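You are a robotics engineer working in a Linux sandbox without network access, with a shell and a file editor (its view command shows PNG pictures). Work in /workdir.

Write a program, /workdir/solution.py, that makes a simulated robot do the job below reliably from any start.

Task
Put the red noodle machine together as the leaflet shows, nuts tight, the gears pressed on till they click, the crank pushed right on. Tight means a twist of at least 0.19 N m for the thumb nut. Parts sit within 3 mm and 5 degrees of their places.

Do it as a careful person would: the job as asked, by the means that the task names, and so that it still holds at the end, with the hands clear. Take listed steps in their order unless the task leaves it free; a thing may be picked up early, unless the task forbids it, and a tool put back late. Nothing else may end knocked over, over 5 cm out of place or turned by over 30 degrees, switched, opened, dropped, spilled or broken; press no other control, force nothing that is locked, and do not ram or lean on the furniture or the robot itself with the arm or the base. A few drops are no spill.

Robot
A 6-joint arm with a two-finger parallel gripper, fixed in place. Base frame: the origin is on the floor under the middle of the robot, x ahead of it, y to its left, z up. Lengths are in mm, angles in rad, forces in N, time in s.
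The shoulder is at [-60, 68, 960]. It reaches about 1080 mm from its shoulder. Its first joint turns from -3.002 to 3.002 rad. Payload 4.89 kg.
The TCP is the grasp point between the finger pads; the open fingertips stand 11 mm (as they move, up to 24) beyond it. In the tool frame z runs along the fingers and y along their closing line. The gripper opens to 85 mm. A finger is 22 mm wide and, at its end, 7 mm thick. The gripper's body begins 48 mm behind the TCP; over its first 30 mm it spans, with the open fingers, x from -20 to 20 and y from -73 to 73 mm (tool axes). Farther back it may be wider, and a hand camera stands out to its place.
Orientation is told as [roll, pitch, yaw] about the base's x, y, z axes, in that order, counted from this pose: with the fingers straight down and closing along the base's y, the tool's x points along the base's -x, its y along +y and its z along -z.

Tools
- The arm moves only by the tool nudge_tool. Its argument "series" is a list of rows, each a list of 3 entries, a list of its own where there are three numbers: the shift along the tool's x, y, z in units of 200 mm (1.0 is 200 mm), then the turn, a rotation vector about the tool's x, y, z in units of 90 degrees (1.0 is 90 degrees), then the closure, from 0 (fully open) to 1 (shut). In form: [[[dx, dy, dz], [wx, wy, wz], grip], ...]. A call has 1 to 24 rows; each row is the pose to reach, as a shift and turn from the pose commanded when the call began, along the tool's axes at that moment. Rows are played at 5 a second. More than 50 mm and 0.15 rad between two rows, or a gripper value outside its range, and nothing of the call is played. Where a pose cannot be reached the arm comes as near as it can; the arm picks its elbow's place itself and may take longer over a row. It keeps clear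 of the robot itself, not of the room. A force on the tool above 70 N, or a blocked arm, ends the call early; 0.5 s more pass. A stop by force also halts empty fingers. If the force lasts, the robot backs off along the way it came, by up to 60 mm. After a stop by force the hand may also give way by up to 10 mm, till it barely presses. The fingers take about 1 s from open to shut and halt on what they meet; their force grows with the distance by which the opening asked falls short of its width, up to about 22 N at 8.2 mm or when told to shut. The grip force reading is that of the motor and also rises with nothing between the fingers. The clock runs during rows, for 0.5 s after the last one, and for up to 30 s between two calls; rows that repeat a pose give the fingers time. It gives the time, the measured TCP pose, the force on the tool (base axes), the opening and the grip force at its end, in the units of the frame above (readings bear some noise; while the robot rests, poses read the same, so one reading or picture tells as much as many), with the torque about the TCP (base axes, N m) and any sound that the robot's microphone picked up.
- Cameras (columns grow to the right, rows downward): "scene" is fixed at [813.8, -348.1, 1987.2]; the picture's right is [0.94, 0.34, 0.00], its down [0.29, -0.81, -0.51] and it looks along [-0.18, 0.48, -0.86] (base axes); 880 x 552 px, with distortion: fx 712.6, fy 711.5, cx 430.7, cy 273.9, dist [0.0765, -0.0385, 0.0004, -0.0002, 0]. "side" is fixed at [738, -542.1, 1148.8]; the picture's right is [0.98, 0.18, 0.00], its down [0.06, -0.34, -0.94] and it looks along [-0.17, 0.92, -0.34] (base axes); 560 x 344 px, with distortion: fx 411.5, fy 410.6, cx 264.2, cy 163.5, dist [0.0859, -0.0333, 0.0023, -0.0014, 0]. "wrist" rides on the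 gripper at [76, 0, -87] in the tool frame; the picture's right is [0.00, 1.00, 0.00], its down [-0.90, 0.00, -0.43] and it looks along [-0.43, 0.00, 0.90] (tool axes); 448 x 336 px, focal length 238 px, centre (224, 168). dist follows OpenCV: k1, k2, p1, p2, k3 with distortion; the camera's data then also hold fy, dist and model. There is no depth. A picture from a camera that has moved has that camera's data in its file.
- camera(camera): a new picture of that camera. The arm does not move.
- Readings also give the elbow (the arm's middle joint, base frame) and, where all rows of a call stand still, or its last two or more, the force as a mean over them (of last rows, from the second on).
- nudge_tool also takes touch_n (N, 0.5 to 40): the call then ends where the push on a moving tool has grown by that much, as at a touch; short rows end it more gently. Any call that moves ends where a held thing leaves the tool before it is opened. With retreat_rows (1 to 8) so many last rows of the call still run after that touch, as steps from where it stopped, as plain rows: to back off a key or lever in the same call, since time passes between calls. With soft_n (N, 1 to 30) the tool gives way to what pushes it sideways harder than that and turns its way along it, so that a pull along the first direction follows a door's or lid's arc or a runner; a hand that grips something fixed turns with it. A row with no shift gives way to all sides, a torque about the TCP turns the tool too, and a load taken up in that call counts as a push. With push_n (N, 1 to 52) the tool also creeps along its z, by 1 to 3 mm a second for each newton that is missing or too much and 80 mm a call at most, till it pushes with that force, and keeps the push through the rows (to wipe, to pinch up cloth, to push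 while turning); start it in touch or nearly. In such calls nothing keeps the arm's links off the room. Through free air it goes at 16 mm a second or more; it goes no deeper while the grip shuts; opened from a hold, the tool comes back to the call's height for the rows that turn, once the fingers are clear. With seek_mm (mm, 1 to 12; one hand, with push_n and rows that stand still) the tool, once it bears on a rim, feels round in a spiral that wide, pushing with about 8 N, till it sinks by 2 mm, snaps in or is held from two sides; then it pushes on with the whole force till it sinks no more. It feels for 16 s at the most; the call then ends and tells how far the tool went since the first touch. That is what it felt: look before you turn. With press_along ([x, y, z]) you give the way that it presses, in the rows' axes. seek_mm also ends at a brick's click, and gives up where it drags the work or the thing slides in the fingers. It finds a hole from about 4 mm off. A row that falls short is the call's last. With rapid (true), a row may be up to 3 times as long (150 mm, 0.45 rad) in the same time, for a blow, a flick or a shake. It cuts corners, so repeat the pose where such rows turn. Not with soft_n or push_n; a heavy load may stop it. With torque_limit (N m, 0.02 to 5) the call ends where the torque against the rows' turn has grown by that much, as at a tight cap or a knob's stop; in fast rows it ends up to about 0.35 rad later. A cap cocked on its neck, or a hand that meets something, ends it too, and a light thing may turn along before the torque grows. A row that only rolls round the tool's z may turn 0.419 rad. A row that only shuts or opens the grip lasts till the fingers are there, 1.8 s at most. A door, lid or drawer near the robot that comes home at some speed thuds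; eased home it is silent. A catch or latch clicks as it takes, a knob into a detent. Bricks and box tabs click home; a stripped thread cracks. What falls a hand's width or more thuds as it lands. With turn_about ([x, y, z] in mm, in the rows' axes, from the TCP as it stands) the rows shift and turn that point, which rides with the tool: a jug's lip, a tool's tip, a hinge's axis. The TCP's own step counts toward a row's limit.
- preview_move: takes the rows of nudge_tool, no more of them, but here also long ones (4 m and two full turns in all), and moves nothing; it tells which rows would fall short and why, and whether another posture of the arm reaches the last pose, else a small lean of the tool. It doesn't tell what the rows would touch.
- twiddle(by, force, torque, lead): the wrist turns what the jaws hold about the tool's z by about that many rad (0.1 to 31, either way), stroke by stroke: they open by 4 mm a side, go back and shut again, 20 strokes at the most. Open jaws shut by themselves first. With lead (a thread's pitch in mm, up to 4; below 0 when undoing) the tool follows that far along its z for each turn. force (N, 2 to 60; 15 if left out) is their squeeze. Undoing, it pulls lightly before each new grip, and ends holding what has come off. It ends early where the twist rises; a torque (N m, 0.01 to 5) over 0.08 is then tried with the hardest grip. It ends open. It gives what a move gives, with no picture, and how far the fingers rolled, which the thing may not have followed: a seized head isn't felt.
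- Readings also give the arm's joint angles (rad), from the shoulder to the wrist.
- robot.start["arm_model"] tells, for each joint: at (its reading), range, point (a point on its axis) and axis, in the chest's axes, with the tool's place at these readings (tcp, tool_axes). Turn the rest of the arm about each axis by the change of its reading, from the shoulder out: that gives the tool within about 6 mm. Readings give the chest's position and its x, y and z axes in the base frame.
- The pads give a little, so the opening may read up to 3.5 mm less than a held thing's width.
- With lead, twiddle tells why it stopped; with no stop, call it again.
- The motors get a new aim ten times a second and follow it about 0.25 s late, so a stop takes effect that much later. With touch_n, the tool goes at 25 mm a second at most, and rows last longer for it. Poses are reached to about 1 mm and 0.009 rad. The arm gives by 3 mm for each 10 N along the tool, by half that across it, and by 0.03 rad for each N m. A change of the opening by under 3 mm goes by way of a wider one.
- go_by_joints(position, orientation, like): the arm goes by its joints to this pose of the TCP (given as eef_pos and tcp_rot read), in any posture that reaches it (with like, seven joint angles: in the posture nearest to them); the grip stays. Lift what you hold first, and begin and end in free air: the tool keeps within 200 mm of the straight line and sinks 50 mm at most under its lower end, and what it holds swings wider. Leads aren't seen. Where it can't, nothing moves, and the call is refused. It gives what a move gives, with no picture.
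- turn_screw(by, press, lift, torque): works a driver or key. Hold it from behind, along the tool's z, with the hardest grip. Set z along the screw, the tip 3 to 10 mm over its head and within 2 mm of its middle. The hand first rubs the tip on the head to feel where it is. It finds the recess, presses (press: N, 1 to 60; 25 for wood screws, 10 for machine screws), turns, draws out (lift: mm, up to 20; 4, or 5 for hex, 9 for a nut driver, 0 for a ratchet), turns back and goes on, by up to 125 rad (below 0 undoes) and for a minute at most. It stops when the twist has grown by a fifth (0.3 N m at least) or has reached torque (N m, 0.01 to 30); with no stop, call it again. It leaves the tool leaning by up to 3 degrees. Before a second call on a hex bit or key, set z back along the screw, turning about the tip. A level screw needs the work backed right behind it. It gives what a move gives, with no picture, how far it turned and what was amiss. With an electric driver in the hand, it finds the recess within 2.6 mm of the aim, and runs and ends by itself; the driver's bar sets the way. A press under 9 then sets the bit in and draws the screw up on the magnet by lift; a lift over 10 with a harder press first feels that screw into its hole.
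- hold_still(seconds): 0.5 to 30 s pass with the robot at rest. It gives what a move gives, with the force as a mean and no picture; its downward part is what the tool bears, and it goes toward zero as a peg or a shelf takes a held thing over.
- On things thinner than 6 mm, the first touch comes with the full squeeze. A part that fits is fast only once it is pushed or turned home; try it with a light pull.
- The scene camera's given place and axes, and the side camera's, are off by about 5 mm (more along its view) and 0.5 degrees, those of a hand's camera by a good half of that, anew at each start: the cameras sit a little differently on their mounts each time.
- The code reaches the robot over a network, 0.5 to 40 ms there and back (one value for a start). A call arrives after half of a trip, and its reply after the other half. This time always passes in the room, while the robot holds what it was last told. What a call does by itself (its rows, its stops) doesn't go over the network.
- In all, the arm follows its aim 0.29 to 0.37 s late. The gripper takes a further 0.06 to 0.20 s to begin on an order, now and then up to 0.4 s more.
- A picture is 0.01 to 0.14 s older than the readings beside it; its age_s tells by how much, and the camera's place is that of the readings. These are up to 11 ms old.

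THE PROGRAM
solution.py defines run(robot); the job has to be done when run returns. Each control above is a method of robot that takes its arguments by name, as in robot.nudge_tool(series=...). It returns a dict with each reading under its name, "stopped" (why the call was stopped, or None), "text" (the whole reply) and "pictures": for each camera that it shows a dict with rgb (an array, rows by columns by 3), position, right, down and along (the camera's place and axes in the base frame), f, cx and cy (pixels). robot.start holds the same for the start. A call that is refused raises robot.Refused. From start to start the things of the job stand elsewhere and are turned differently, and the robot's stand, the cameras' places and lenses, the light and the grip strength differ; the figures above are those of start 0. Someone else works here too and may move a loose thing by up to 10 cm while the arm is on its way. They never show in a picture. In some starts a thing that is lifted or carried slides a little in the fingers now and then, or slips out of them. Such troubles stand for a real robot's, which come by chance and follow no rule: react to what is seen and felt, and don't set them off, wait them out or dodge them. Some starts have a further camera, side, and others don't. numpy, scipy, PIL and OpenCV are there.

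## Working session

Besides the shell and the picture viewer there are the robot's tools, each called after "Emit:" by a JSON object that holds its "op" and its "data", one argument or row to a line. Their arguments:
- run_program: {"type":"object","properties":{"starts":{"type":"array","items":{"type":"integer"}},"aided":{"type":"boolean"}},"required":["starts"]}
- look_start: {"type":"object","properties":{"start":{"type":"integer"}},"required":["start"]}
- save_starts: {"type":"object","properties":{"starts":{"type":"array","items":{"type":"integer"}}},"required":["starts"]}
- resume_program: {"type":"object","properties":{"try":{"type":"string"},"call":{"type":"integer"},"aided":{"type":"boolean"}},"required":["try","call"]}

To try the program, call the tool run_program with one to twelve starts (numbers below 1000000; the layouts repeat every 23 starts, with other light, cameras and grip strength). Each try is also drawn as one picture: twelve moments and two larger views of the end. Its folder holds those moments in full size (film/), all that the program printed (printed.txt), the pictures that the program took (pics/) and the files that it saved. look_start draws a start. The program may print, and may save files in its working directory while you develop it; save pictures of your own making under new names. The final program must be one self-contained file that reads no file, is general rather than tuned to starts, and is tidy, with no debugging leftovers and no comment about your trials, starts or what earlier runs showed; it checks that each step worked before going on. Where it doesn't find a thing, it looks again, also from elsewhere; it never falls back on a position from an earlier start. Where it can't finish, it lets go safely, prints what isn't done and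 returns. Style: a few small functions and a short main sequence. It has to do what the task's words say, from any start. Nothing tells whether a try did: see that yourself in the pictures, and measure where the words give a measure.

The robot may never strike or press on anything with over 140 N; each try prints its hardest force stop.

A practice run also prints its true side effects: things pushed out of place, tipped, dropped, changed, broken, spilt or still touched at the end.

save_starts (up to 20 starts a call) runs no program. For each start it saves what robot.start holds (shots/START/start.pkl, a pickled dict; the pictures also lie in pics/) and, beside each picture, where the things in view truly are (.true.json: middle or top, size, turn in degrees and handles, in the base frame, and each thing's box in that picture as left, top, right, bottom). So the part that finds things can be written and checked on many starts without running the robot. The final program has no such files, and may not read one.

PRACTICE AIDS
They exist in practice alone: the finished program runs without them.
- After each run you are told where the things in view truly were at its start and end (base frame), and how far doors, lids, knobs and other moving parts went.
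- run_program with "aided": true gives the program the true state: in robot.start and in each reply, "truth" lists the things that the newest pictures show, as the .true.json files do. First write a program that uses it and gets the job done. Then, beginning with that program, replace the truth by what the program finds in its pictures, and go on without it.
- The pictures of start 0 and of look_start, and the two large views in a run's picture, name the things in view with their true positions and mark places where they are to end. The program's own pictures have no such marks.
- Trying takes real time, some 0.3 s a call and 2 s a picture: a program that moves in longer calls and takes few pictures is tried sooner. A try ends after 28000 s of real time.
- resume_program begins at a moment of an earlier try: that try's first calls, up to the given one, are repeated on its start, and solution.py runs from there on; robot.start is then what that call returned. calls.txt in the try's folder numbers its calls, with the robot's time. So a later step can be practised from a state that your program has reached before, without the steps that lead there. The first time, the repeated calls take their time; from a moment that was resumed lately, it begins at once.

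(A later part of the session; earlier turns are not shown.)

Emit:
{"op": "run_program", "data": {
  "starts": [71,72,73,74,75,76,77,78,79,80,81,82]
}}

```text
start 71: the program ran to its end; ended at 2412 s after 917 calls; force stops 0; side effects: none; picture: runs/030_start71/film.png
truly, at the start (base frame, mm): machine frame middle [652.0, -255.0, 808.0], turned -164.0 degrees; roller wiper middle [742.0, 37.0, 762.0], turned -90.0 degrees; roller wiper middle [776.0, 36.0, 762.0], turned -90.0 degrees; drive roller middle [653.0, 32.0, 764.0], turned 0.0 degrees; smooth roller middle [559.0, 44.0, 764.0], turned 0.0 degrees; ribbed roller middle [700.0, 43.0, 764.0], turned 0.0 degrees; ribbed roller middle [606.0, 43.0, 764.0], turned 0.0 degrees; bearing bar middle [745.0, -501.0, 762.0], turned 94.0 degrees; bearing bar middle [720.0, -408.0, 758.0], turned -89.0 degrees; hopper middle [976.0, 109.0, 760.0], turned -67.0 degrees; gear guard middle [706.0, -710.0, 791.0], turned 77.0 degrees; crank middle [831.0, -650.0, 754.0], turned 0.0 degrees; gear middle [642.0, -579.0, 765.0], turned -142.0 degrees; gear middle [687.0, -579.0, 765.0], turned -143.0 degrees; gear middle [732.0, -579.0, 765.0], turned -145.0 degrees; gear middle [777.0, -579.0, 765.0], turned -141.0 degrees
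truly, at the end (base frame, mm): machine frame middle [652.0, -255.0, 808.0], turned -164.0 degrees; roller wiper middle [623.0, -214.0, 803.0], turned 16.0 degrees; roller wiper middle [650.0, -304.0, 803.0], turned -164.0 degrees; drive roller middle [620.0, -215.0, 834.0], turned 106.0 degrees; smooth roller middle [638.0, -241.0, 834.0], turned -74.0 degrees; ribbed roller middle [647.0, -274.0, 834.0], turned -74.0 degrees; ribbed roller middle [656.0, -303.0, 834.0], turned -74.0 degrees; bearing bar middle [573.0, -278.0, 857.0], turned 16.0 degrees; bearing bar middle [702.0, -241.0, 857.0], turned 16.0 degrees; hopper middle [629.0, -228.0, 874.0], turned -164.0 degrees; gear guard middle [734.0, -232.0, 805.0], turned -164.0 degrees; crank middle [514.0, -246.0, 804.0], turned 15.0 degrees; gear middle [723.0, -252.0, 834.0], turned 106.0 degrees; gear middle [714.0, -219.0, 834.0], turned -74.0 degrees; gear middle [707.0, -190.0, 834.0], turned 106.0 degrees; gear middle [732.0, -281.0, 834.0], turned -74.0 degrees
the crank cannot be gripped as it lies; trying again
The noodle machine is put together.

start 72: the program ran to its end; ended at 1931 s after 817 calls; force stops 0; side effects: none; picture: runs/030_start72/film.png
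truly, at the start (base frame, mm): machine frame middle [649.0, 321.0, 808.0], turned -28.0 degrees; roller wiper middle [458.0, 514.0, 762.0], turned -47.0 degrees; roller wiper middle [483.0, 538.0, 762.0], turned -47.0 degrees; drive roller middle [396.0, 450.0, 764.0], turned 43.0 degrees; smooth roller middle [320.0, 394.0, 764.0], turned 43.0 degrees; ribbed roller middle [423.0, 490.0, 764.0], turned 43.0 degrees; ribbed roller middle [354.0, 426.0, 764.0], turned 43.0 degrees; bearing bar middle [816.0, 146.0, 762.0], turned -45.0 degrees; bearing bar middle [669.0, 107.0, 758.0], turned 145.0 degrees; hopper middle [669.0, 735.0, 760.0], turned -99.0 degrees; gear guard middle [999.0, -76.0, 791.0], turned -48.0 degrees; crank middle [1012.0, 93.0, 754.0], turned 45.0 degrees; gear middle [828.0, 9.0, 765.0], turned -97.0 degrees; gear middle [860.0, 41.0, 765.0], turned -97.0 degrees; gear middle [892.0, 72.0, 765.0], turned -97.0 degrees; gear middle [924.0, 104.0, 765.0], turned -97.0 degrees
truly, at the end (base frame, mm): machine frame middle [649.0, 321.0, 808.0], turned -28.0 degrees; roller wiper middle [642.0, 272.0, 803.0], turned -28.0 degrees; roller wiper middle [686.0, 354.0, 803.0], turned -29.0 degrees; drive roller middle [645.0, 270.0, 834.0], turned -118.0 degrees; smooth roller middle [650.0, 302.0, 834.0], turned 61.0 degrees; ribbed roller middle [680.0, 358.0, 834.0], turned 61.0 degrees; ribbed roller middle [666.0, 332.0, 834.0], turned 62.0 degrees; bearing bar middle [722.0, 282.0, 857.0], turned 152.0 degrees; bearing bar middle [604.0, 345.0, 857.0], turned 151.0 degrees; hopper middle [647.0, 286.0, 874.0], turned -29.0 degrees; gear guard middle [575.0, 361.0, 805.0], turned -28.0 degrees; crank middle [741.0, 218.0, 804.0],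 turned 166.0 degrees; gear middle [611.0, 396.0, 834.0], turned 61.0 degrees; gear middle [597.0, 370.0, 834.0], turned -118.0 degrees; gear middle [580.0, 339.0, 834.0], turned 61.0 degrees; gear middle [565.0, 313.0, 834.0], turned -118.0 degrees
The noodle machine is put together.

start 73: the program ran to its end; ended at 2203 s after 972 calls; force stops 0; side effects: none; picture: runs/030_start73/film.png
truly, at the start (base frame, mm): machine frame middle [746.0, -137.0, 808.0], turned 66.0 degrees; roller wiper middle [858.0, 159.0, 762.0], turned -87.0 degrees; roller wiper middle [892.0, 161.0, 762.0], turned -87.0 degrees; drive roller middle [769.0, 150.0, 764.0], turned 3.0 degrees; smooth roller middle [675.0, 158.0, 764.0], turned 3.0 degrees; ribbed roller middle [816.0, 164.0, 764.0], turned 3.0 degrees; ribbed roller middle [722.0, 160.0, 764.0], turned 3.0 degrees; bearing bar middle [798.0, -362.0, 762.0], turned 83.0 degrees; bearing bar middle [899.0, -424.0, 762.0], turned -98.0 degrees; hopper middle [947.0, 163.0, 764.0], turned -87.0 degrees; gear guard middle [788.0, -563.0, 795.0], turned -90.0 degrees; crank middle [931.0, -550.0, 754.0], turned 0.0 degrees; gear middle [742.0, -479.0, 765.0], turned -142.0 degrees; gear middle [787.0, -479.0, 765.0], turned -142.0 degrees; gear middle [832.0, -479.0, 765.0], turned -142.0 degrees; gear middle [877.0, -479.0, 765.0], turned -142.0 degrees
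truly, at the end (base frame, mm): machine frame middle [746.0, -137.0, 808.0], turned 65.0 degrees; roller wiper middle [796.0, -142.0, 803.0], turned 65.0 degrees; roller wiper middle [711.0, -103.0, 803.0], turned 65.0 degrees; drive roller middle [797.0, -138.0, 834.0], turned -25.0 degrees; smooth roller middle [766.0, -134.0, 834.0], turned 155.0 degrees; ribbed roller middle [736.0, -120.0, 834.0], turned 155.0 degrees; ribbed roller middle [708.0, -108.0, 834.0], turned 156.0 degrees; bearing bar middle [781.0, -61.0, 857.0], turned -115.0 degrees; bearing bar middle [726.0, -183.0, 857.0], turned -115.0 degrees; hopper middle [783.0, -136.0, 874.0], turned -115.0 degrees; gear guard middle [712.0, -213.0, 805.0], turned 65.0 degrees; crank middle [843.0, -38.0, 804.0], turned -121.0 degrees; gear middle [703.0, -192.0, 834.0], turned -25.0 degrees; gear middle [733.0, -206.0, 834.0], turned 155.0 degrees; thumb nut middle [715.0, -31.0, 871.0], turned -71.0 degrees; thumb nut middle [791.0, -213.0, 871.0], turned -96.0 degrees
the drive roller did not go in; trying again
The noodle machine is put together.

start 74: the program ran to its end; ended at 1872 s after 792 calls; force stops 0; side effects: none; picture: runs/030_start74/film.png
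truly, at the start (base frame, mm): machine frame middle [627.0, -243.0, 808.0], turned 167.0 degrees; roller wiper middle [697.0, 70.0, 762.0], turned -88.0 degrees; roller wiper middle [731.0, 71.0, 762.0], turned -88.0 degrees; drive roller middle [608.0, 63.0, 764.0], turned 2.0 degrees; smooth roller middle [514.0, 72.0, 764.0], turned 2.0 degrees; ribbed roller middle [655.0, 76.0, 764.0], turned 2.0 degrees; ribbed roller middle [561.0, 73.0, 764.0], turned 2.0 degrees; bearing bar middle [680.0, -424.0, 762.0], turned -90.0 degrees; bearing bar middle [680.0, -468.0, 762.0], turned -90.0 degrees; hopper middle [786.0, 72.0, 764.0], turned -88.0 degrees; gear guard middle [638.0, -612.0, 795.0], turned -90.0 degrees; crank middle [781.0, -600.0, 754.0], turned 0.0 degrees; gear middle [592.0, -529.0, 765.0], turned -142.0 degrees; gear middle [637.0, -529.0, 765.0], turned -142.0 degrees; gear middle [682.0, -529.0, 765.0], turned -142.0 degrees; gear middle [727.0, -529.0, 765.0], turned -141.0 degrees
truly, at the end (base frame, mm): machine frame middle [627.0, -243.0, 808.0], turned 167.0 degrees; roller wiper middle [621.0, -193.0, 803.0], turned -13.0 degrees; roller wiper middle [601.0, -285.0, 803.0], turned -13.0 degrees; drive roller middle [618.0, -193.0, 834.0], turned 77.0 degrees; smooth roller middle [621.0, -224.0, 834.0], turned -103.0 degrees; ribbed roller middle [613.0, -258.0, 834.0], turned -103.0 degrees; ribbed roller middle [607.0, -287.0, 834.0], turned -103.0 degrees; bearing bar middle [677.0, -255.0, 857.0], turned -13.0 degrees; bearing bar middle [546.0, -224.0, 857.0], turned -13.0 degrees; hopper middle [620.0, -208.0, 874.0], turned 167.0 degrees; gear guard middle [710.0, -263.0, 805.0], turned 167.0 degrees; crank middle [511.0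, -168.0, 804.0], turned -16.0 degrees; gear middle [684.0, -305.0, 834.0], turned -103.0 degrees; gear middle [690.0, -276.0, 834.0], turned 77.0 degrees; gear middle [698.0, -243.0, 834.0], turned -103.0 degrees; gear middle [706.0, -213.0, 834.0], turned 77.0 degrees
The noodle machine is put together.

start 75: the program ran to its end; ended at 2038 s after 764 calls; force stops 0; side effects: none; picture: runs/030_start75/film.png
truly, at the start (base frame, mm): machine frame middle [608.0, 361.0, 808.0], turned 43.0 degrees; roller wiper middle [489.0, 634.0, 762.0], turned -47.0 degrees; roller wiper middle [514.0, 657.0, 762.0], turned -47.0 degrees; drive roller middle [427.0, 569.0, 764.0], turned 43.0 degrees; smooth roller middle [350.0, 514.0, 764.0], turned 43.0 degrees; ribbed roller middle [453.0, 610.0, 764.0], turned 43.0 degrees; ribbed roller middle [384.0, 546.0, 764.0], turned 43.0 degrees; bearing bar middle [890.0, 307.0, 762.0], turned -51.0 degrees; bearing bar middle [952.0, 308.0, 762.0], turned 140.0 degrees; hopper middle [554.0, 694.0, 764.0], turned -47.0 degrees; gear guard middle [1020.0, -7.0, 791.0], turned 93.0 degrees; crank middle [1047.0, 199.0, 754.0], turned 45.0 degrees; gear middle [864.0, 115.0, 765.0], turned -97.0 degrees; gear middle [896.0, 147.0, 765.0], turned -97.0 degrees; gear middle [927.0, 179.0, 765.0], turned -97.0 degrees; gear middle [959.0, 210.0, 765.0], turned -97.0 degrees
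truly, at the end (base frame, mm): machine frame middle [608.0, 361.0, 808.0], turned 43.0 degrees; roller wiper middle [651.0, 337.0, 803.0], turned -137.0 degrees; roller wiper middle [588.0, 406.0, 803.0], turned 43.0 degrees; drive roller middle [655.0, 340.0, 834.0], turned 133.0 degrees; smooth roller middle [627.0, 355.0, 834.0], turned 133.0 degrees; ribbed roller middle [604.0, 381.0, 834.0], turned 133.0 degrees; ribbed roller middle [583.0, 403.0, 834.0], turned 133.0 degrees; bearing bar middle [669.0, 418.0, 857.0], turned 42.0 degrees; bearing bar middle [570.0, 326.0, 857.0], turned 43.0 degrees; hopper middle [640.0, 348.0, 874.0], turned 42.0 degrees; gear guard middle [546.0, 304.0, 805.0], turned 43.0 degrees; crank middle [735.0, 414.0, 804.0], turned -130.0 degrees; gear middle [546.0, 327.0, 834.0], turned 133.0 degrees; gear middle [569.0, 301.0, 834.0], turned 133.0 degrees; gear middle [588.0, 278.0, 834.0], turned 133.0 degrees; gear middle [525.0, 349.0, 834.0], turned 133.0 degrees
The noodle machine is put together.

start 76: the program ran to its end; ended at 1955 s after 866 calls; force stops 0; side effects: none; picture: runs/030_start76/film.png
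truly, at the start (base frame, mm): machine frame middle [585.0, -331.0, 808.0], turned -136.0 degrees; roller wiper middle [826.0, -79.0, 762.0], turned -137.0 degrees; roller wiper middle [849.0, -104.0, 762.0], turned -137.0 degrees; drive roller middle [760.0, -18.0, 764.0], turned -47.0 degrees; smooth roller middle [704.0, 59.0, 764.0], turned -47.0 degrees; ribbed roller middle [801.0, -44.0, 764.0], turned -47.0 degrees; ribbed roller middle [737.0, 24.0, 764.0], turned -47.0 degrees; bearing bar middle [601.0, -599.0, 758.0], turned 22.0 degrees; bearing bar middle [492.0, -722.0, 758.0], turned -41.0 degrees; hopper middle [887.0, -144.0, 764.0], turned -137.0 degrees; gear guard middle [413.0, -247.0, 791.0], turned -72.0 degrees; crank middle [411.0, -623.0, 754.0], turned -45.0 degrees; gear middle [327.0, -439.0, 765.0], turned 166.0 degrees; gear middle [359.0, -471.0, 765.0], turned 165.0 degrees; gear middle [391.0, -503.0, 765.0], turned 169.0 degrees; gear middle [422.0, -535.0, 765.0], turned -169.0 degrees
truly, at the end (base frame, mm): machine frame middle [585.0, -331.0, 808.0], turned -136.0 degrees; roller wiper middle [541.0, -308.0, 803.0], turned 44.0 degrees; roller wiper middle [606.0, -376.0, 803.0], turned -136.0 degrees; drive roller middle [538.0, -312.0, 834.0], turned 134.0 degrees; smooth roller middle [566.0, -326.0, 834.0], turned -46.0 degrees; ribbed roller middle [589.0, -350.0, 834.0], turned -46.0 degrees; ribbed roller middle [610.0, -372.0, 834.0], turned -46.0 degrees; bearing bar middle [525.0, -388.0, 857.0], turned -136.0 degrees; bearing bar middle [621.0, -295.0, 857.0], turned -136.0 degrees; hopper middle [552.0, -319.0, 874.0], turned -136.0 degrees; gear guard middle [646.0, -273.0, 805.0], turned -136.0 degrees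; crank middle [459.0, -388.0, 804.0], turned 52.0 degrees; gear middle [667.0, -317.0, 834.0], turned -46.0 degrees; gear middle [646.0, -295.0, 834.0], turned 134.0 degrees; gear middle [623.0, -271.0, 834.0], turned -46.0 degrees; gear middle [603.0, -249.0, 834.0], turned 134.0 degrees
the drive roller did not go in; trying again
the hopper is not where it was; trying again
The noodle machine is put together.

start 77: the program ran to its end; ended at 2149 s after 928 calls; force stops 0; side effects: none; picture: runs/030_start77/film.png
truly, at the start (base frame, mm): machine frame middle [830.0, -148.0, 808.0], turned 65.0 degrees; roller wiper middle [842.0, 151.0, 762.0], turned -94.0 degrees; roller wiper middle [876.0, 149.0, 762.0], turned -94.0 degrees; drive roller middle [753.0, 152.0, 764.0], turned -4.0 degrees; smooth roller middle [660.0, 169.0, 764.0], turned -4.0 degrees; ribbed roller middle [801.0, 161.0, 764.0], turned -4.0 degrees; ribbed roller middle [707.0, 166.0, 764.0], turned -4.0 degrees; bearing bar middle [837.0, -374.0, 762.0], turned -91.0 degrees; bearing bar middle [836.0, -418.0, 762.0], turned -91.0 degrees; hopper middle [931.0, 146.0, 764.0], turned -94.0 degrees; gear guard middle [790.0, -561.0, 795.0], turned -91.0 degrees; crank middle [934.0, -552.0, 754.0], turned -1.0 degrees; gear middle [746.0, -477.0, 765.0], turned -143.0 degrees; gear middle [791.0, -478.0, 765.0], turned -143.0 degrees; gear middle [836.0, -479.0, 765.0], turned -143.0 degrees; gear middle [881.0, -480.0, 765.0], turned -143.0 degrees
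truly, at the end (base frame, mm): machine frame middle [830.0, -148.0, 808.0], turned 65.0 degrees; roller wiper middle [880.0, -154.0, 803.0], turned -115.0 degrees; roller wiper middle [794.0, -114.0, 803.0], turned -115.0 degrees; drive roller middle [882.0, -148.0, 834.0], turned 155.0 degrees; smooth roller middle [850.0, -146.0, 834.0], turned 155.0 degrees; ribbed roller middle [792.0, -120.0, 834.0], turned 156.0 degrees; ribbed roller middle [819.0, -132.0, 834.0], turned 155.0 degrees; bearing bar middle [809.0, -194.0, 857.0], turned 65.0 degrees; bearing bar middle [865.0, -73.0, 857.0], turned 65.0 degrees; hopper middle [932.0, 146.0, 764.0], turned -94.0 degrees; gear guard middle [790.0, -568.0, 795.0], turned -91.0 degrees; crank middle [934.0, -552.0, 754.0], turned -1.0 degrees; gear middle [786.0, -204.0, 834.0], turned -25.0 degrees; gear middle [817.0, -218.0, 834.0], turned 155.0 degrees; gear middle [844.0, -231.0, 834.0], turned 157.0 degrees; gear middle [759.0, -192.0, 834.0], turned 156.0 degrees
there is no good way to grip the drive roller; trying again
the thumb nut is not where it was; trying again
the guard did not go in; trying again
the fingers did not close on the guard; trying again
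the fingers did not close on the guard; trying again
the fingers did not close on the guard; trying again
the fingers did not close on the guard; trying again
the fingers did not close on the guard; trying again
the fingers did not close on the guard; trying again
the fingers did not close on the guard; trying again
Stopped, as the guard could not be put in. Not in place: guard, hopper, crank

start 78: the program ran to its end; ended at 2199 s after 870 calls; force stops 0; side effects: none; picture: runs/030_start78/film.png
truly, at the start (base frame, mm): machine frame middle [711.0, -248.0, 808.0], turned -52.0 degrees; roller wiper middle [987.0, -66.0, 762.0], turned -133.0 degrees; roller wiper middle [1012.0, -89.0, 762.0], turned -133.0 degrees; drive roller middle [918.0, -9.0, 764.0], turned -43.0 degrees; smooth roller middle [857.0, 64.0, 764.0], turned -43.0 degrees; ribbed roller middle [960.0, -33.0, 764.0], turned -43.0 degrees; ribbed roller middle [892.0, 32.0, 764.0], turned -43.0 degrees; bearing bar middle [829.0, -408.0, 758.0], turned -48.0 degrees; bearing bar middle [399.0, -627.0, 758.0], turned 151.0 degrees; hopper middle [1052.0, -127.0, 764.0], turned -133.0 degrees; gear guard middle [291.0, -538.0, 791.0], turned -158.0 degrees; crank middle [552.0, -623.0, 754.0], turned -45.0 degrees; gear middle [468.0, -440.0, 765.0], turned 173.0 degrees; gear middle [500.0, -471.0, 765.0], turned 173.0 degrees; gear middle [532.0, -503.0, 765.0], turned 173.0 degrees; gear middle [564.0, -535.0, 765.0], turned 173.0 degrees
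truly, at the end (base frame, mm): machine frame middle [711.0, -248.0, 808.0], turned -52.0 degrees; roller wiper middle [684.0, -289.0, 803.0], turned -52.0 degrees; roller wiper middle [758.0, -231.0, 803.0], turned 128.0 degrees; drive roller middle [687.0, -293.0, 834.0], turned 38.0 degrees; smooth roller middle [704.0, -266.0, 834.0], turned 38.0 degrees; ribbed roller middle [754.0, -227.0, 834.0], turned 38.0 degrees; ribbed roller middle [731.0, -245.0, 834.0], turned 38.0 degrees; bearing bar middle [680.0, -208.0, 857.0], turned 128.0 degrees; bearing bar middle [762.0, -314.0, 857.0], turned 128.0 degrees; hopper middle [696.0, -280.0, 874.0], turned 128.0 degrees; gear guard middle [660.0, -181.0, 805.0], turned -52.0 degrees; crank middle [754.0, -380.0, 804.0], turned 134.0 degrees; gear middle [706.0, -165.0, 834.0], turned 38.0 degrees; gear middle [683.0, -183.0, 834.0], turned 38.0 degrees; gear middle [656.0, -204.0, 834.0], turned 38.0 degrees; gear middle [631.0, -221.0, 834.0], turned 38.0 degrees
the fingers did not close on the wiper; trying again
the fingers did not close on the wiper; trying again
the part slipped out of the fingers; trying again
The noodle machine is put together.

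start 79: the program ran to its end; ended at 1877 s after 787 calls; force stops 0; side effects: none; picture: runs/030_start79/film.png
truly, at the start (base frame, mm): machine frame middle [642.0, -192.0, 808.0], turned 97.0 degrees; roller wiper middle [752.0, 79.0, 762.0], turned -88.0 degrees; roller wiper middle [786.0, 80.0, 762.0], turned -88.0 degrees; drive roller middle [662.0, 70.0, 764.0], turned 2.0 degrees; smooth roller middle [568.0, 79.0, 764.0], turned 2.0 degrees; ribbed roller middle [709.0, 84.0, 764.0], turned 2.0 degrees; ribbed roller middle [615.0, 80.0, 764.0], turned 2.0 degrees; bearing bar middle [839.0, -459.0, 762.0], turned 178.0 degrees; bearing bar middle [730.0, -468.0, 762.0], turned -90.0 degrees; hopper middle [953.0, 76.0, 760.0], turned 86.0 degrees; gear guard middle [688.0, -612.0, 795.0], turned -90.0 degrees; crank middle [831.0, -600.0, 754.0], turned 0.0 degrees; gear middle [642.0, -529.0, 765.0], turned -142.0 degrees; gear middle [687.0, -529.0, 765.0], turned -142.0 degrees; gear middle [732.0, -529.0, 765.0], turned -141.0 degrees; gear middle [777.0, -529.0, 765.0], turned -141.0 degrees
truly, at the end (base frame, mm): machine frame middle [642.0, -192.0, 808.0], turned 97.0 degrees; roller wiper middle [687.0, -171.0, 803.0], turned 97.0 degrees; roller wiper middle [594.0, -182.0, 803.0], turned -82.0 degrees; drive roller middle [686.0, -166.0, 834.0], turned -173.0 degrees; smooth roller middle [658.0, -180.0, 834.0], turned -173.0 degrees; ribbed roller middle [594.0, -189.0, 834.0], turned -173.0 degrees; ribbed roller middle [624.0, -185.0, 834.0], turned -173.0 degrees; bearing bar middle [650.0, -243.0, 857.0], turned 97.0 degrees; bearing bar middle [632.0, -110.0, 857.0], turned -82.0 degrees; hopper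 middle [672.0, -173.0, 874.0], turned -83.0 degrees; gear guard middle [653.0, -276.0, 805.0], turned 97.0 degrees; crank middle [672.0, -58.0, 804.0], turned -82.0 degrees; gear middle [604.0, -267.0, 834.0], turned -173.0 degrees; gear middle [634.0, -263.0, 834.0], turned 3.0 degrees; gear middle [668.0, -259.0, 834.0], turned 7.0 degrees; thumb nut middle [578.0, -252.0, 871.0], turned -107.0 degrees
The noodle machine is put together.

start 80: the program ran to its end; ended at 2832 s after 1203 calls; force stops 0; side effects: none; picture: runs/030_start80/film.png
truly, at the start (base frame, mm): machine frame middle [355.0, -630.0, 808.0], turned -29.0 degrees; roller wiper middle [582.0, -401.0, 762.0], turned -139.0 degrees; roller wiper middle [604.0, -427.0, 762.0], turned -139.0 degrees; drive roller middle [519.0, -337.0, 764.0], turned -49.0 degrees; smooth roller middle [466.0, -259.0, 764.0], turned -49.0 degrees; ribbed roller middle [559.0, -365.0, 764.0], turned -49.0 degrees; ribbed roller middle [497.0, -294.0, 764.0], turned -49.0 degrees; bearing bar middle [216.0, -745.0, 762.0], turned -135.0 degrees; bearing bar middle [286.0, -875.0, 761.0], turned -127.0 degrees; hopper middle [640.0, -469.0, 764.0], turned -139.0 degrees; gear guard middle [142.0, -748.0, 795.0], turned -142.0 degrees; crank middle [163.0, -941.0, 754.0], turned -45.0 degrees; gear middle [79.0, -757.0, 765.0], turned -47.0 degrees; gear middle [111.0, -789.0, 765.0], turned -48.0 degrees; gear middle [143.0, -821.0, 765.0], turned -49.0 degrees; gear middle [175.0, -853.0, 765.0], turned -50.0 degrees
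truly, at the end (base frame, mm): machine frame middle [355.0, -630.0, 808.0], turned -29.0 degrees; roller wiper middle [391.0, -596.0, 803.0], turned -29.0 degrees; roller wiper middle [346.0, -679.0, 803.0], turned -29.0 degrees; drive roller middle [352.0, -681.0, 834.0], turned 61.0 degrees; smooth roller middle [356.0, -650.0, 834.0], turned 61.0 degrees; ribbed roller middle [387.0, -594.0, 834.0], turned 61.0 degrees; ribbed roller middle [372.0, -620.0, 834.0], turned 61.0 degrees; bearing bar middle [428.0, -669.0, 857.0], turned 151.0 degrees; bearing bar middle [310.0, -606.0, 857.0], turned 151.0 degrees; hopper middle [640.0, -469.0, 764.0], turned -139.0 degrees; gear guard middle [-43.0, -832.0, 751.0], turned 46.0 degrees; crank middle [163.0, -941.0, 754.0], turned -45.0 degrees; gear middle [317.0, -556.0, 834.0], turned 61.0 degrees; gear middle [303.0, -582.0, 834.0], turned -119.0 degrees; gear middle [286.0, -612.0, 834.0], turned 61.0 degrees; gear middle [272.0, -638.0, 834.0], turned -119.0 degrees
the part slipped out of the fingers; trying again
the part slipped out of the fingers; trying again
the guard is not where it was; trying again
the fingers did not close on the guard; trying again
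the fingers did not close on the guard; trying again
the guard is not where it was; trying again
the fingers did not close on the guard; trying again
the fingers did not close on the guard; trying again
the fingers did not close on the guard; trying again
Stopped, as the guard could not be put in. Not in place: guard, hopper, crank

start 81: the program ran to its end; ended at 2138 s after 868 calls; force stops 0; side effects: none; picture: runs/030_start81/film.png
truly, at the start (base frame, mm): machine frame middle [599.0, -305.0, 808.0], turned -159.0 degrees; roller wiper middle [851.0, -62.0, 762.0], turned -130.0 degrees; roller wiper middle [877.0, -83.0, 762.0], turned -130.0 degrees; drive roller middle [779.0, -8.0, 764.0], turned -40.0 degrees; smooth roller middle [714.0, 61.0, 764.0], turned -40.0 degrees; ribbed roller middle [822.0, -29.0, 764.0], turned -40.0 degrees; ribbed roller middle [750.0, 31.0, 764.0], turned -40.0 degrees; bearing bar middle [464.0, -427.0, 762.0], turned -135.0 degrees; bearing bar middle [511.0, -718.0, 758.0], turned -53.0 degrees; hopper middle [919.0, -118.0, 764.0], turned -130.0 degrees; gear guard middle [254.0, -613.0, 791.0], turned -106.0 degrees; crank middle [411.0, -623.0, 754.0], turned -45.0 degrees; gear middle [327.0, -439.0, 765.0], turned -108.0 degrees; gear middle [359.0, -471.0, 765.0], turned -116.0 degrees; gear middle [391.0, -503.0, 765.0], turned -124.0 degrees; gear middle [422.0, -535.0, 765.0], turned -133.0 degrees
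truly, at the end (base frame, mm): machine frame middle [600.0, -305.0, 808.0], turned -159.0 degrees; roller wiper middle [567.0, -268.0, 803.0], turned -159.0 degrees; roller wiper middle [602.0, -355.0, 803.0], turned 22.0 degrees; drive roller middle [564.0, -269.0, 834.0], turned 111.0 degrees; smooth roller middle [584.0, -293.0, 834.0], turned -69.0 degrees; ribbed roller middle [596.0, -325.0, 834.0], turned -68.0 degrees; ribbed roller middle [607.0, -353.0, 834.0], turned -69.0 degrees; bearing bar middle [522.0, -336.0, 857.0], turned 21.0 degrees; bearing bar middle [647.0, -287.0, 857.0], turned 21.0 degrees; hopper middle [574.0, -280.0, 874.0], turned 22.0 degrees; gear guard middle [678.0, -274.0, 805.0], turned -159.0 degrees; crank middle [461.0, -309.0, 804.0], turned 20.0 degrees; gear middle [681.0, -325.0, 834.0], turned -69.0 degrees; gear middle [670.0, -296.0, 834.0], turned -68.0 degrees; gear middle [657.0, -264.0, 834.0], turned -69.0 degrees; gear middle [648.0, -236.0, 834.0], turned 111.0 degrees
the fingers met something at the crank; trying again
the fingers met something at the crank; trying again
the fingers met something at the crank; trying again
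The noodle machine is put together.

start 82: the program ran to its end; ended at 1867 s after 745 calls; force stops 0; side effects: none; picture: runs/030_start82/film.png
truly, at the start (base frame, mm): machine frame middle [746.0, -112.0, 808.0], turned -44.0 degrees; roller wiper middle [797.0, 184.0, 762.0], turned -88.0 degrees; roller wiper middle [831.0, 186.0, 762.0], turned -88.0 degrees; drive roller middle [708.0, 176.0, 764.0], turned 2.0 degrees; smooth roller middle [613.0, 183.0, 764.0], turned 2.0 degrees; ribbed roller middle [754.0, 189.0, 764.0], turned 2.0 degrees; ribbed roller middle [660.0, 185.0, 764.0], turned 2.0 degrees; bearing bar middle [788.0, -317.0, 762.0], turned -81.0 degrees; bearing bar middle [780.0, -368.0, 762.0], turned -90.0 degrees; hopper middle [886.0, 188.0, 764.0], turned -88.0 degrees; gear guard middle [738.0, -512.0, 795.0], turned -90.0 degrees; crank middle [881.0, -500.0, 754.0], turned 0.0 degrees; gear middle [692.0, -429.0, 765.0], turned -142.0 degrees; gear middle [737.0, -429.0, 765.0], turned -142.0 degrees; gear middle [782.0, -429.0, 765.0], turned -142.0 degrees; gear middle [827.0, -429.0, 765.0], turned -142.0 degrees
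truly, at the end (base frame, mm): machine frame middle [746.0, -112.0, 808.0], turned -44.0 degrees; roller wiper middle [725.0, -156.0, 803.0], turned 136.0 degrees; roller wiper middle [791.0, -89.0, 803.0], turned 136.0 degrees; drive roller middle [728.0, -160.0, 834.0], turned 46.0 degrees; smooth roller middle [741.0, -131.0, 834.0], turned 46.0 degrees; ribbed roller middle [765.0, -106.0, 834.0], turned 46.0 degrees; ribbed roller middle [786.0, -85.0, 834.0], turned 46.0 degrees; bearing bar middle [709.0, -77.0, 857.0], turned 136.0 degrees; bearing bar middle [805.0, -169.0, 857.0], turned -44.0 degrees; hopper middle [736.0, -146.0, 874.0], turned -44.0 degrees; gear guard middle [686.0, -52.0, 805.0], turned -44.0 degrees; crank middle [806.0, -236.0, 804.0], turned 151.0 degrees; gear middle [729.0, -30.0, 834.0], turned 46.0 degrees; gear middle [709.0, -51.0, 834.0], turned 46.0 degrees; gear middle [685.0, -75.0, 834.0], turned 46.0 degrees; gear middle [663.0, -97.0, 834.0], turned -134.0 degrees
The noodle machine is put together.
```

```bash
cd /workdir; ls runs/030_start77 runs/030_start77/film; ls runs/030_start77/pics | tail -40; wc -l src/*
```

```text
runs/030_start77:
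calls.txt
film
film.png
pics
printed.txt
solution.py

runs/030_start77/film:
00_0s.png
01_29s.png
02_100s.png
03_176s.png
04_274s.png
05_383s.png
06_603s.png
07_960s.png
08_1244s.png
09_1511s.png
10_1886s.png
11_2149s.png
879_wrist.json
879_wrist.png
885_wrist.json
885_wrist.png
892_wrist.json
892_wrist.png
895_wrist.json
895_wrist.png
901_wrist.json
901_wrist.png
908_wrist.json
908_wrist.png
911_wrist.json
911_wrist.png
917_wrist.json
917_wrist.png
924_wrist.json
924_wrist.png
927_wrist.json
927_wrist.png
933_wrist.json
933_wrist.png
940_wrist.json
940_wrist.png
943_wrist.json
943_wrist.png
950_wrist.json
950_wrist.png
957_wrist.json
957_wrist.png
960_wrist.json
960_wrist.png
966_wrist.json
966_wrist.png
973_wrist.json
973_wrist.png
976_wrist.json
976_wrist.png
982_wrist.json
982_wrist.png
  181 src/a_geom.py
   61 src/b_parts.py
  152 src/c_arm.py
   85 src/d_handling.py
  330 src/e_vision.py
  261 src/f_bench.py
  137 src/g_plan.py
  280 src/h_job.py
   12 src/i_main.py
 1499 total
```

View /workdir/runs/030_start77/film.png

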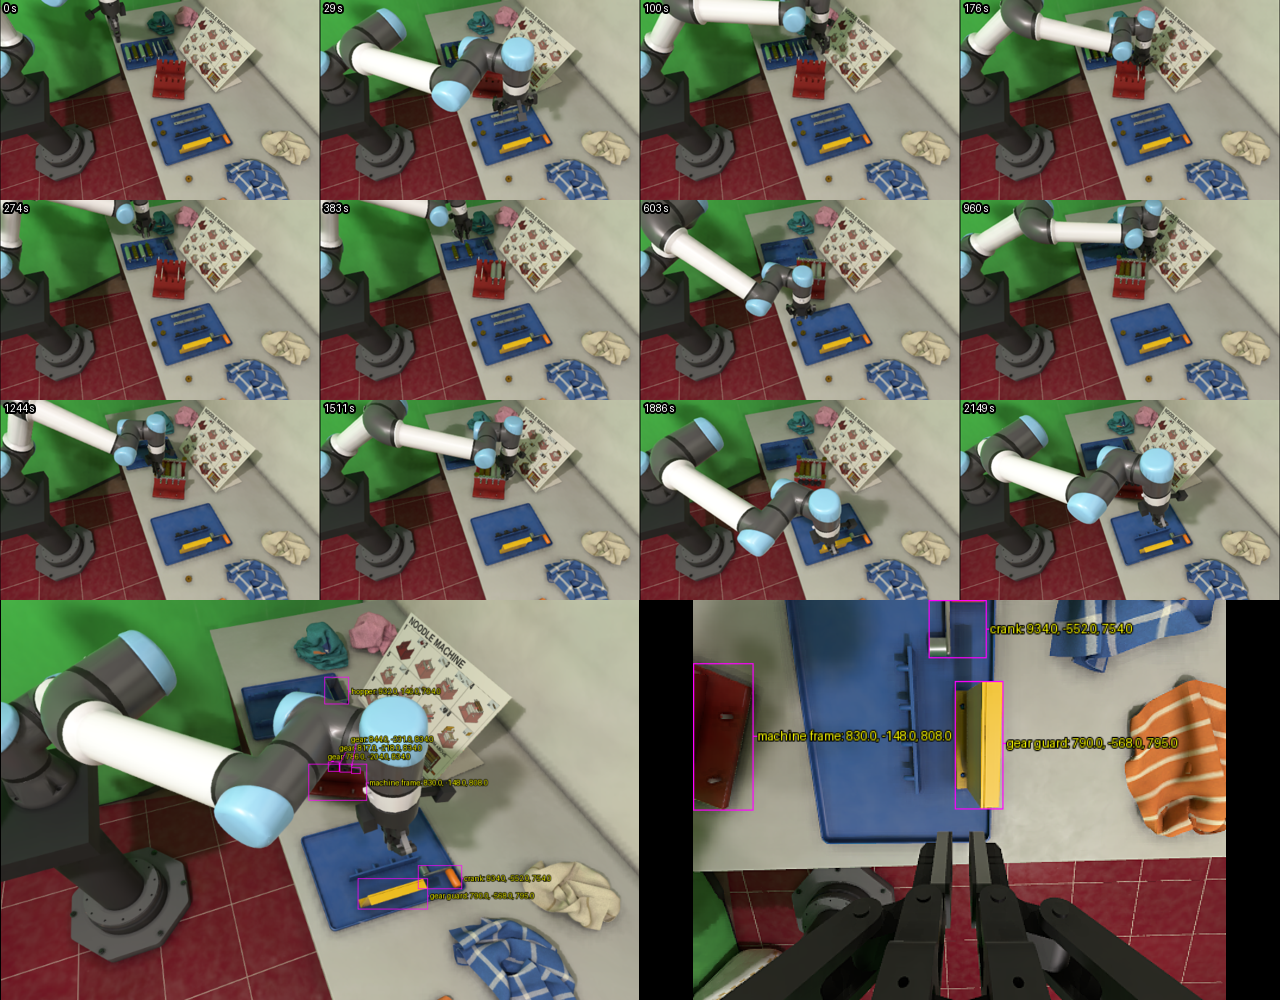

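View /workdir/runs/030_start80/film.png

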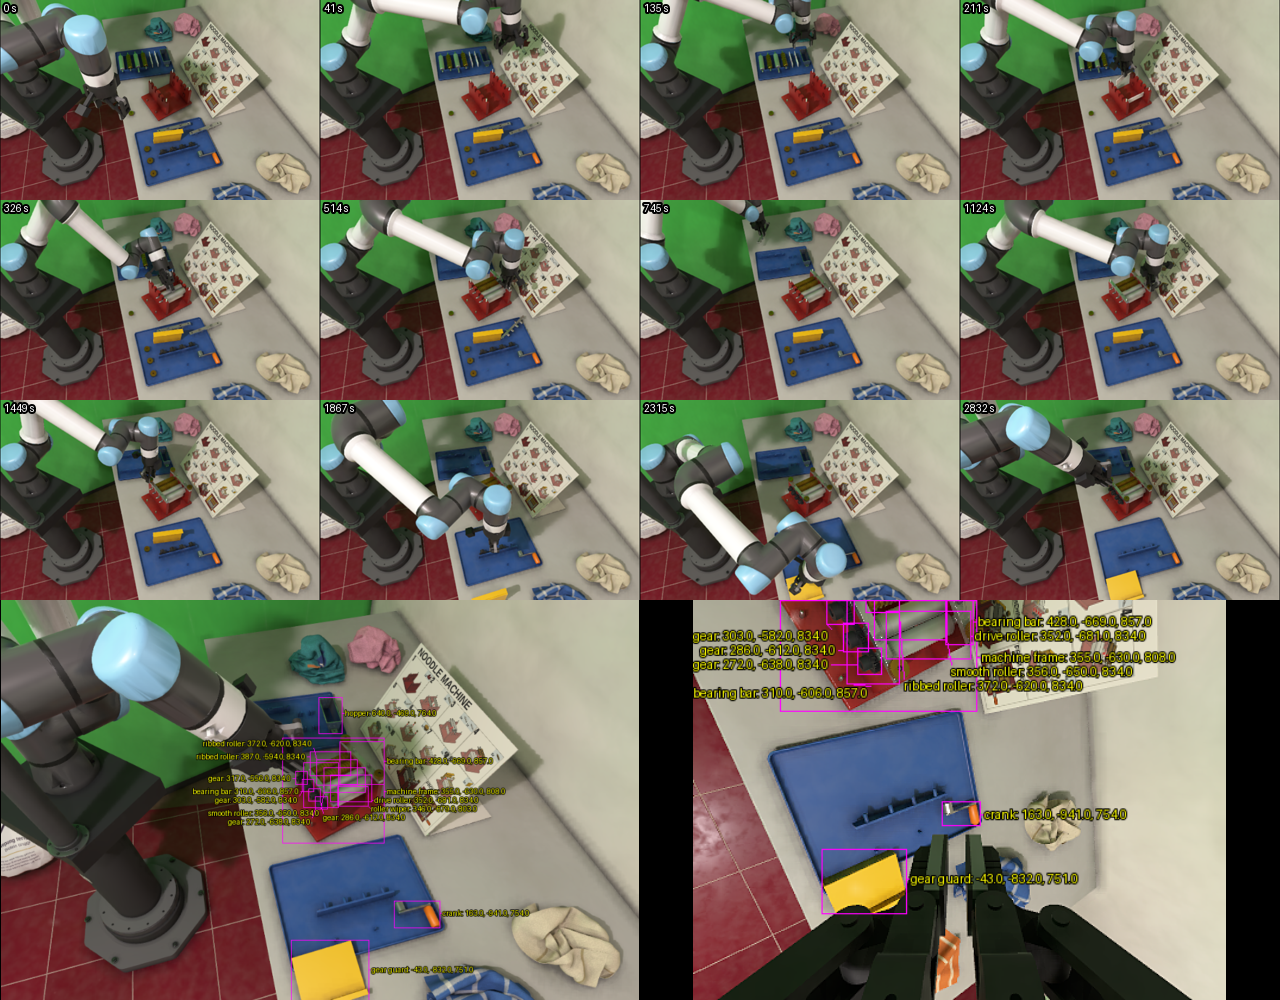

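```bash
cd /workdir; cat src/h_job.py src/i_main.py
```

```text
# ---------------------------------------------------------------- taking parts and putting them in

ASIDES = ((0, 0), (1.3, 0), (-1.3, 0), (0, 1.2), (0, -1.2), (2.6, 0), (-2.6, 0))
UNSEEN_SLIDE = 12                            # a wiper is seen edge-on, so it may hang that much lower in the fingers than it seems
SLIDE_DOUBT = {GUARD: 45, WIPER: 1000}       # the evidence that a slide needs, where the view in the fingers is ambiguous
PUSHED_ON = {GEAR: 16.1, CRANK: 24.6}        # how far the face to push on is from the part's origin


class Fitter(Planner):
    """Takes the parts from the table and puts them into the frame."""
    grasp = source = None                    # how the held part was gripped, and the tool's pose where it came free

    @property
    def pads(self):
        """The middle of the grip, in the tool's frame."""
        return pose(z=tip_reach(self.grasp.width) - 5)

    # ------------------------------------------------------------ picking up and setting down

    def choose_grasp(self, part, goal):
        self.grasp = self.plan_grasp(part, goal)
        if not self.grasp:
            raise Trouble(f'the {part.shape.name} cannot be gripped as it lies')
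        return part.T @ self.grasp.hold

    def take(self, part, goal):
        """Looks at a part from close by, grips it and lifts it out."""
        arm, tool = self.arm, self.choose_grasp(part, goal)
        views = [self.look_from(tool @ pose(-50, 30, -110)), self.look_from(tool @ pose(z=-55))]
        self.confirm(part, views)
        tool = self.choose_grasp(part, goal)
        print('  take', part.shape.name, 'tilt %.0f cost %.2f' % (np.degrees(tilt_of(tool)), self.grasp.cost), self.grasp[2:])  # DEV
        arm.open_to(self.grasp.opening)
        self.approach(tool @ pose(z=-45))
        for back in (20, 0):
            if arm.line(tool @ pose(z=-back), step=5, touch_n=6):
                self.balked.append(tool)
                self.withdraw()
                self.review(part.centre)
                raise Trouble(f'the fingers met something at the {part.shape.name}')
        self.confirm(part, views + [self.look()])
        self.grip(part)
        self.source, lifted = self.leaving(part, arm.T)
        arm.play(arm.route(arm.T, self.source, 5) + arm.route(self.source, lifted, 7))
        self.check_held(self.look())

    def grip(self, part):
        """Shuts the fingers on a part, which centres it between them."""
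        arm, width = self.arm, self.grasp.width
        arm.open_to(0)
        if not width - 4.5 < arm.width < width + 2:
            raise Trouble(f'the fingers did not close on the {part.shape.name}')
        self.loose.remove(part)
        self.held, arm.least_width = part.carried(inv(arm.T)), max(1.5, width - 7)
        self.held.T[1, 3] -= (self.held.T @ self.grasp.hold @ self.pads)[1, 3]

    def check_held(self, view):
        """Measures the part in the fingers; it is taken to have slid only where that fits clearly better."""
        part, pads, tries = self.held.carried(self.arm.T), self.arm.T @ self.pads, []
        fall = unit(-pads[2, :3] * (1, 0, 1))
        for x, drop, pitch in itertools.product((-4, -2, 0, 2, 4), (0, 2.5, 5, 7.5, 10), (-.06, 0, .06)):
            slid = part.carried(pads @ pose(*fall * drop + (x, 0, 0), ry=pitch) @ inv(pads))
            tries.append(fit(slid, [view], (1, .2, .5, .005, .02, .005), reaches=(4, 2.5, 1.5), pivot=pads))
            tries[-1].evidence -= SLIDE_DOUBT.get(part.shape, 20) + 2 * drop
        best, same = max(tries, key=lambda t: t.evidence), fit(part, [view], (.1, .2, .1, .005, .002, .005), reaches=(2, 1.5, 1.5), pivot=pads)
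        print(f'   #{CALLS[0]} held', d6(inv(pads) @ same.T @ inv(part.T) @ pads).round(1), '%.0f' % same.evidence, d6(inv(pads) @ best.T @ inv(part.T) @ pads).round(1), '%.0f w%.1f' % (best.evidence + 20, self.arm.width))  # DEV
        self.held = max(same, best, key=lambda t: t.evidence).carried(inv(self.arm.T))

    def push(self, way, force):
        """Pushes along a way until the tool goes no further."""
        for _ in range(6):
            before = self.arm.T
            self.arm.press(way, force)
            if (self.arm.T - before)[:3, 3] @ way < .7:
                break

    def release(self):
        self.arm.open_to(self.grasp.width + 5)
        self.held = None
        self.withdraw()

    def withdraw(self):
        back = self.arm.T @ pose(z=-32)
        self.arm.play(self.arm.route(self.arm.T, back, 8) + self.arm.route(back, self.arm.within_reach(shifted(back, UP * 20)), 10))

    def choose_placing(self, goal):
        """Where the held part is to go; the grasp as planned counts if the grasp as measured leaves too little room."""
        placing = self.placing(inv(self.held.T), self.grasp.width, goal) or self.placing(self.grasp.hold, self.grasp.width, goal)
        if not placing:
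            raise Trouble(f'the hand has no room to let go of the {self.held.shape.name}')
        return placing

    def set_down(self, T, rests_at):
        """Lowers the held part to a pose until it stands, and lets go."""
        self.travel(shifted(T, UP * 35) @ inv(self.held.T))
        self.check_held(self.look())
        self.arm.line(shifted(T, UP * 2) @ inv(self.held.T), step=3, touch_n=4)
        self.push(-UP, 3)
        part = Thing(self.held.shape, rests_at)
        self.release()
        self.loose.append(part)

    def fetch(self, shape, seat):
        """Takes the handiest part of a shape; first moves it, or what is in its way, if it could not go to its seat else."""
        for _ in range(4):
            goal = self.seat_goal(shape, seat)
            plans = [(self.plan_grasp(part, goal), part) for part in self.locate(shape)]
            grasp, part = min(plans, key=lambda plan: plan[0].cost if plan[0] else np.inf)
            if grasp:
                return self.take(part, goal)
            mover, spot = self.plan_move(part, goal)
            print('  MOVE', mover.shape.name, d6(mover.T).round(), d6(spot.poses[0]).round())  # DEV
            self.take(mover, spot)
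            self.set_down(self.choose_placing(spot)[0], spot.poses[0])
            self.spots = {self.loose[-1]: self.spots[mover]}
        raise Trouble(f'the {shape.name} could not be taken')

    # ------------------------------------------------------------ putting in

    def tool_for(self, seat, back=0.):
        """Where the tool must be for the held part to stand that far before its seat."""
        return self.frame.T @ shifted(seat, np.multiply(HANDLING[self.held.shape].way, back)) @ inv(self.held.T)

    def stand_off(self, seat):
        """How far the held part is from its seat."""
        return (inv(self.frame.T) @ self.arm.T @ self.held.T - seat)[:3, 3] @ HANDLING[self.held.shape].way

    def bring(self, seat, back):
        """Carries the held part to a distance before its seat, and looks at it and at the frame there."""
        self.carry(self.tool_for(seat, back))
        view = self.look()
        self.check_held(view)
        if self.follow_frame(view):
            self.travel(self.tool_for(seat, back))

    def enter_askew(self, seat):
        """A wiper is hardly shorter than the gap between the walls, so it goes down askew and is turned straight there."""
        for turn in (.3, -.3):
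            askew = seat @ pose(rz=turn)
            if self.arm.reaches(self.tool_for(askew, 26), self.tool_for(askew, 80)):
                break
        self.bring(askew, 80)
        if self.arm.line(self.tool_for(askew, 29), step=5, touch_n=4):
            raise Trouble('the wiper did not go between the walls')
        self.arm.play([self.tool_for(seat @ pose(rz=turn * k), 29) for k in (.7, .4, .25, .15, .07, 0)])

    def insert(self, seat):
        """Brings the held part into its seat; where it lands on a rim, it is drawn back and tried a little to one side."""
        arm, shape, how = self.arm, self.held.shape, HANDLING[self.held.shape]
        goal = self.seat_goal(shape, seat)
        twin, short = self.choose_placing(goal)
        seat, arm.heard = inv(self.frame.T) @ twin, ''
        if shape is WIPER:
            self.enter_askew(seat)
        else:
            self.bring(seat, goal.lead)
            arm.line(self.tool_for(seat, how.entry + 10), step=5, touch_n=4)
        for a, b in ASIDES:
            self.check_held(self.look())
            aim, inward = shifted(seat, (a, b, 0) if how.way[2] else (0, a, b)), -self.frame.T[:3, :3] @ how.way
            for back in (6, 3):
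                arm.line(self.tool_for(aim, how.entry + back), step=3)
            arm.line(self.tool_for(aim, short - 1), step=2, touch_n=5)
            print('  at', shape.name, off(self, seat), 'tilt %.0f' % np.degrees(tilt_of(arm.T)), 'short', short)  # DEV
            if self.stand_off(seat) > short + 1 or not short:
                self.push(inward, 8)
            print('  pushed', off(self, seat), arm.reply['force'], arm.reply['ft_torque'])  # DEV
            if self.stand_off(seat) < short + (UNSEEN_SLIDE if shape is WIPER else 4.5):
                return
            arm.line(shifted(arm.T, -inward * (how.entry + 8 - self.stand_off(seat))), step=4)
        raise Trouble(f'the {shape.name} did not go in')

    def tighten(self, seat):
        """Turns the nut down its stud, from straight above, until the twist says that it is tight; tells whether it did."""
        arm, stud = self.arm, (self.frame.T @ seat)[:3, 3]
        tool = tool_at(stud + UP * (6.5 + tip_reach(26)), np.arctan2(stud[1], stud[0]))
        arm.open_to(38)
        self.approach(shifted(tool, UP * 35))
        tight = False
        for _ in range(6):
            tool = tool_at(tool[:3, 3], lean_and_yaw(arm.T)[1])
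            if tight or arm.line(tool, step=4, touch_n=6):
                break
            tight = 'rose to the torque' in arm.note(self.robot.twiddle(by=31, force=15, torque=.26, lead=1.))['text']
            print('  twiddled', ((arm.T - tool)[:3, 3]).round(1))  # DEV
            if arm.width < 34 and not tight:
                arm.open_to(38)
        arm.line(shifted(arm.T, UP * 45), step=12)
        return tight

    def press_home(self, shape, seat):
        """Pushes a gear along its shaft till it clicks, or the crank to its stop, with the shut fingertips; tells whether it is home."""
        arm, outward = self.arm, self.frame.T[:3, :3] @ HANDLING[shape].way
        home = moved(self.frame.T @ seat, (PUSHED_ON[shape], 0, 0)) + outward * 11 + UP * (tip_reach(0) - 6)
        tools = [tool_at(home, yaw_of(self.frame.T) + turn) for turn in (0, np.pi)]
        tool = min(tools, key=lambda T: norm(turn_of(inv(T) @ arm.T)) + 9 * (not arm.reaches(T, shifted(T, UP * 50 + outward * 20))))
        arm.open_to(0)
        self.approach(shifted(tool, UP * 45 + outward * 20))
        arm.line(shifted(tool, outward * 20), step=5, touch_n=5)
        arm.line(shifted(tool, -outward * 2), step=2, touch_n=4)
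        for force in (4, 8, 14, 18):
            arm.press(-outward, force, rows=10)
            print('  home', force, ((arm.T - tool)[:3, 3] @ self.frame.T[:3, :3]).round(1), (arm.reply['force'] @ self.frame.T[:3, :3]).round(1), arm.heard)  # DEV
            if 'snap' in arm.heard:
                break
        left = (arm.T - tool)[:3, 3] @ outward
        arm.line(shifted(arm.T, outward * 10), step=4)
        arm.line(shifted(arm.T, UP * 50), step=12)
        return abs(left) < 2.5 if shape is CRANK else 'snap' in arm.heard

    def is_seated(self, shape, seat, within):
        """Whether the part is seen so near its seat, from where the hand is or else from several sides."""
        def seen(views, twins):
            seats = [shifted(seat, np.multiply(HANDLING[shape].way, back)) for back in range(0, within, 3)]
            parts = [Thing(shape, self.frame.T @ at @ twin) for at in seats for twin in twins]
            fits = [(fit(part, views, (1.5, 1.5, 1.5, .02, .02, .02), self.around()), part) for part in parts]
            best, part = max(fits, key=lambda pair: pair[0].evidence)
            print('  inspect', len(views), ((best.centre - part.centre) @ self.frame.T[:3, :3]).round(1), '%.2f' % best.support)  # DEV
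            return best.support > (.2 if shape is RIBBED else .3) and norm(best.centre - part.centre) < 3
        if seen([self.look()], ONLY):
            return True
        views = self.look_round((self.frame.T @ seat)[:3, 3], SEAT_BEARINGS)
        self.follow_frame(views[-1])
        return seen(views, ROUND if shape is CRANK else ONLY)

    # ------------------------------------------------------------ a whole step

    def back_off(self):
        """After trouble: gives up what has slipped away, and takes the hand out of the work."""
        arm = self.arm
        if self.held and not arm.least_width:
            self.held, self.last_seen = None, arm.T[:3, 3]
        if self.held:
            arm.line(shifted(arm.T, UP * 40), step=5, touch_n=15)
        else:
            arm.open_to(arm.width + 8)
            self.withdraw()

    def mount_part(self, shape, seat):
        """One step of the leaflet, tried again where it goes wrong."""
        inserted = False
        self.begin_step()
        for _ in range(8):
            try:
                if self.held and (self.held.shape is not GEAR or shape is not GEAR):
                    self.put_back()
                if not inserted:
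                    if not self.held:
                        self.fetch(shape, seat)
                        mark(self, f'{len(self.fitted)}h')  # DEV
                    self.insert(seat)
                    self.release()
                    inserted = True
                fast = self.tighten(seat) if shape is NUT else shape not in PUSHED_ON or self.press_home(shape, seat)
                if not self.is_seated(shape, seat, 3 if fast else 12):
                    inserted, self.last_seen = False, moved(self.frame.T @ seat, shape.centre)
                    raise Trouble(f'the {shape.name} is not in its seat')
                if fast:
                    self.fitted.append(Thing(shape, seat))
                    return
            except (Trouble, self.robot.Refused) as trouble:
                print(f'{trouble}; trying again')
                self.back_off()
        raise Failure(f'the {shape.name} could not be put in')

    def put_back(self):
        """Sets the held part down where it came from."""
        self.set_down(*[self.source @ self.held.T] * 2)

    def stand_clear(self):
        """Lets go safely of what is still held, and lifts the hand away."""
        try:
            if self.held:
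                self.put_back()
        except (Trouble, self.robot.Refused):
            if self.arm.least_width:
                self.arm.least_width = None
                self.push(-UP, 3)
                self.release()
        self.arm.line(self.arm.within_reach(shifted(self.arm.T, UP * 120)), step=20, touch_n=15)
# ---------------------------------------------------------------- the job

def run(robot):
    fitter = Fitter(robot)
    try:
        fitter.survey()
        for shape, seat in STEPS:
            fitter.mount_part(shape, seat)
        print('The noodle machine is put together.')
    except (Failure, robot.Refused) as failure:
        print(f'Stopped, as {failure}. Not in place:', ', '.join(shape.name for shape, _ in STEPS[len(fitter.fitted):]))
    fitter.stand_clear()
```

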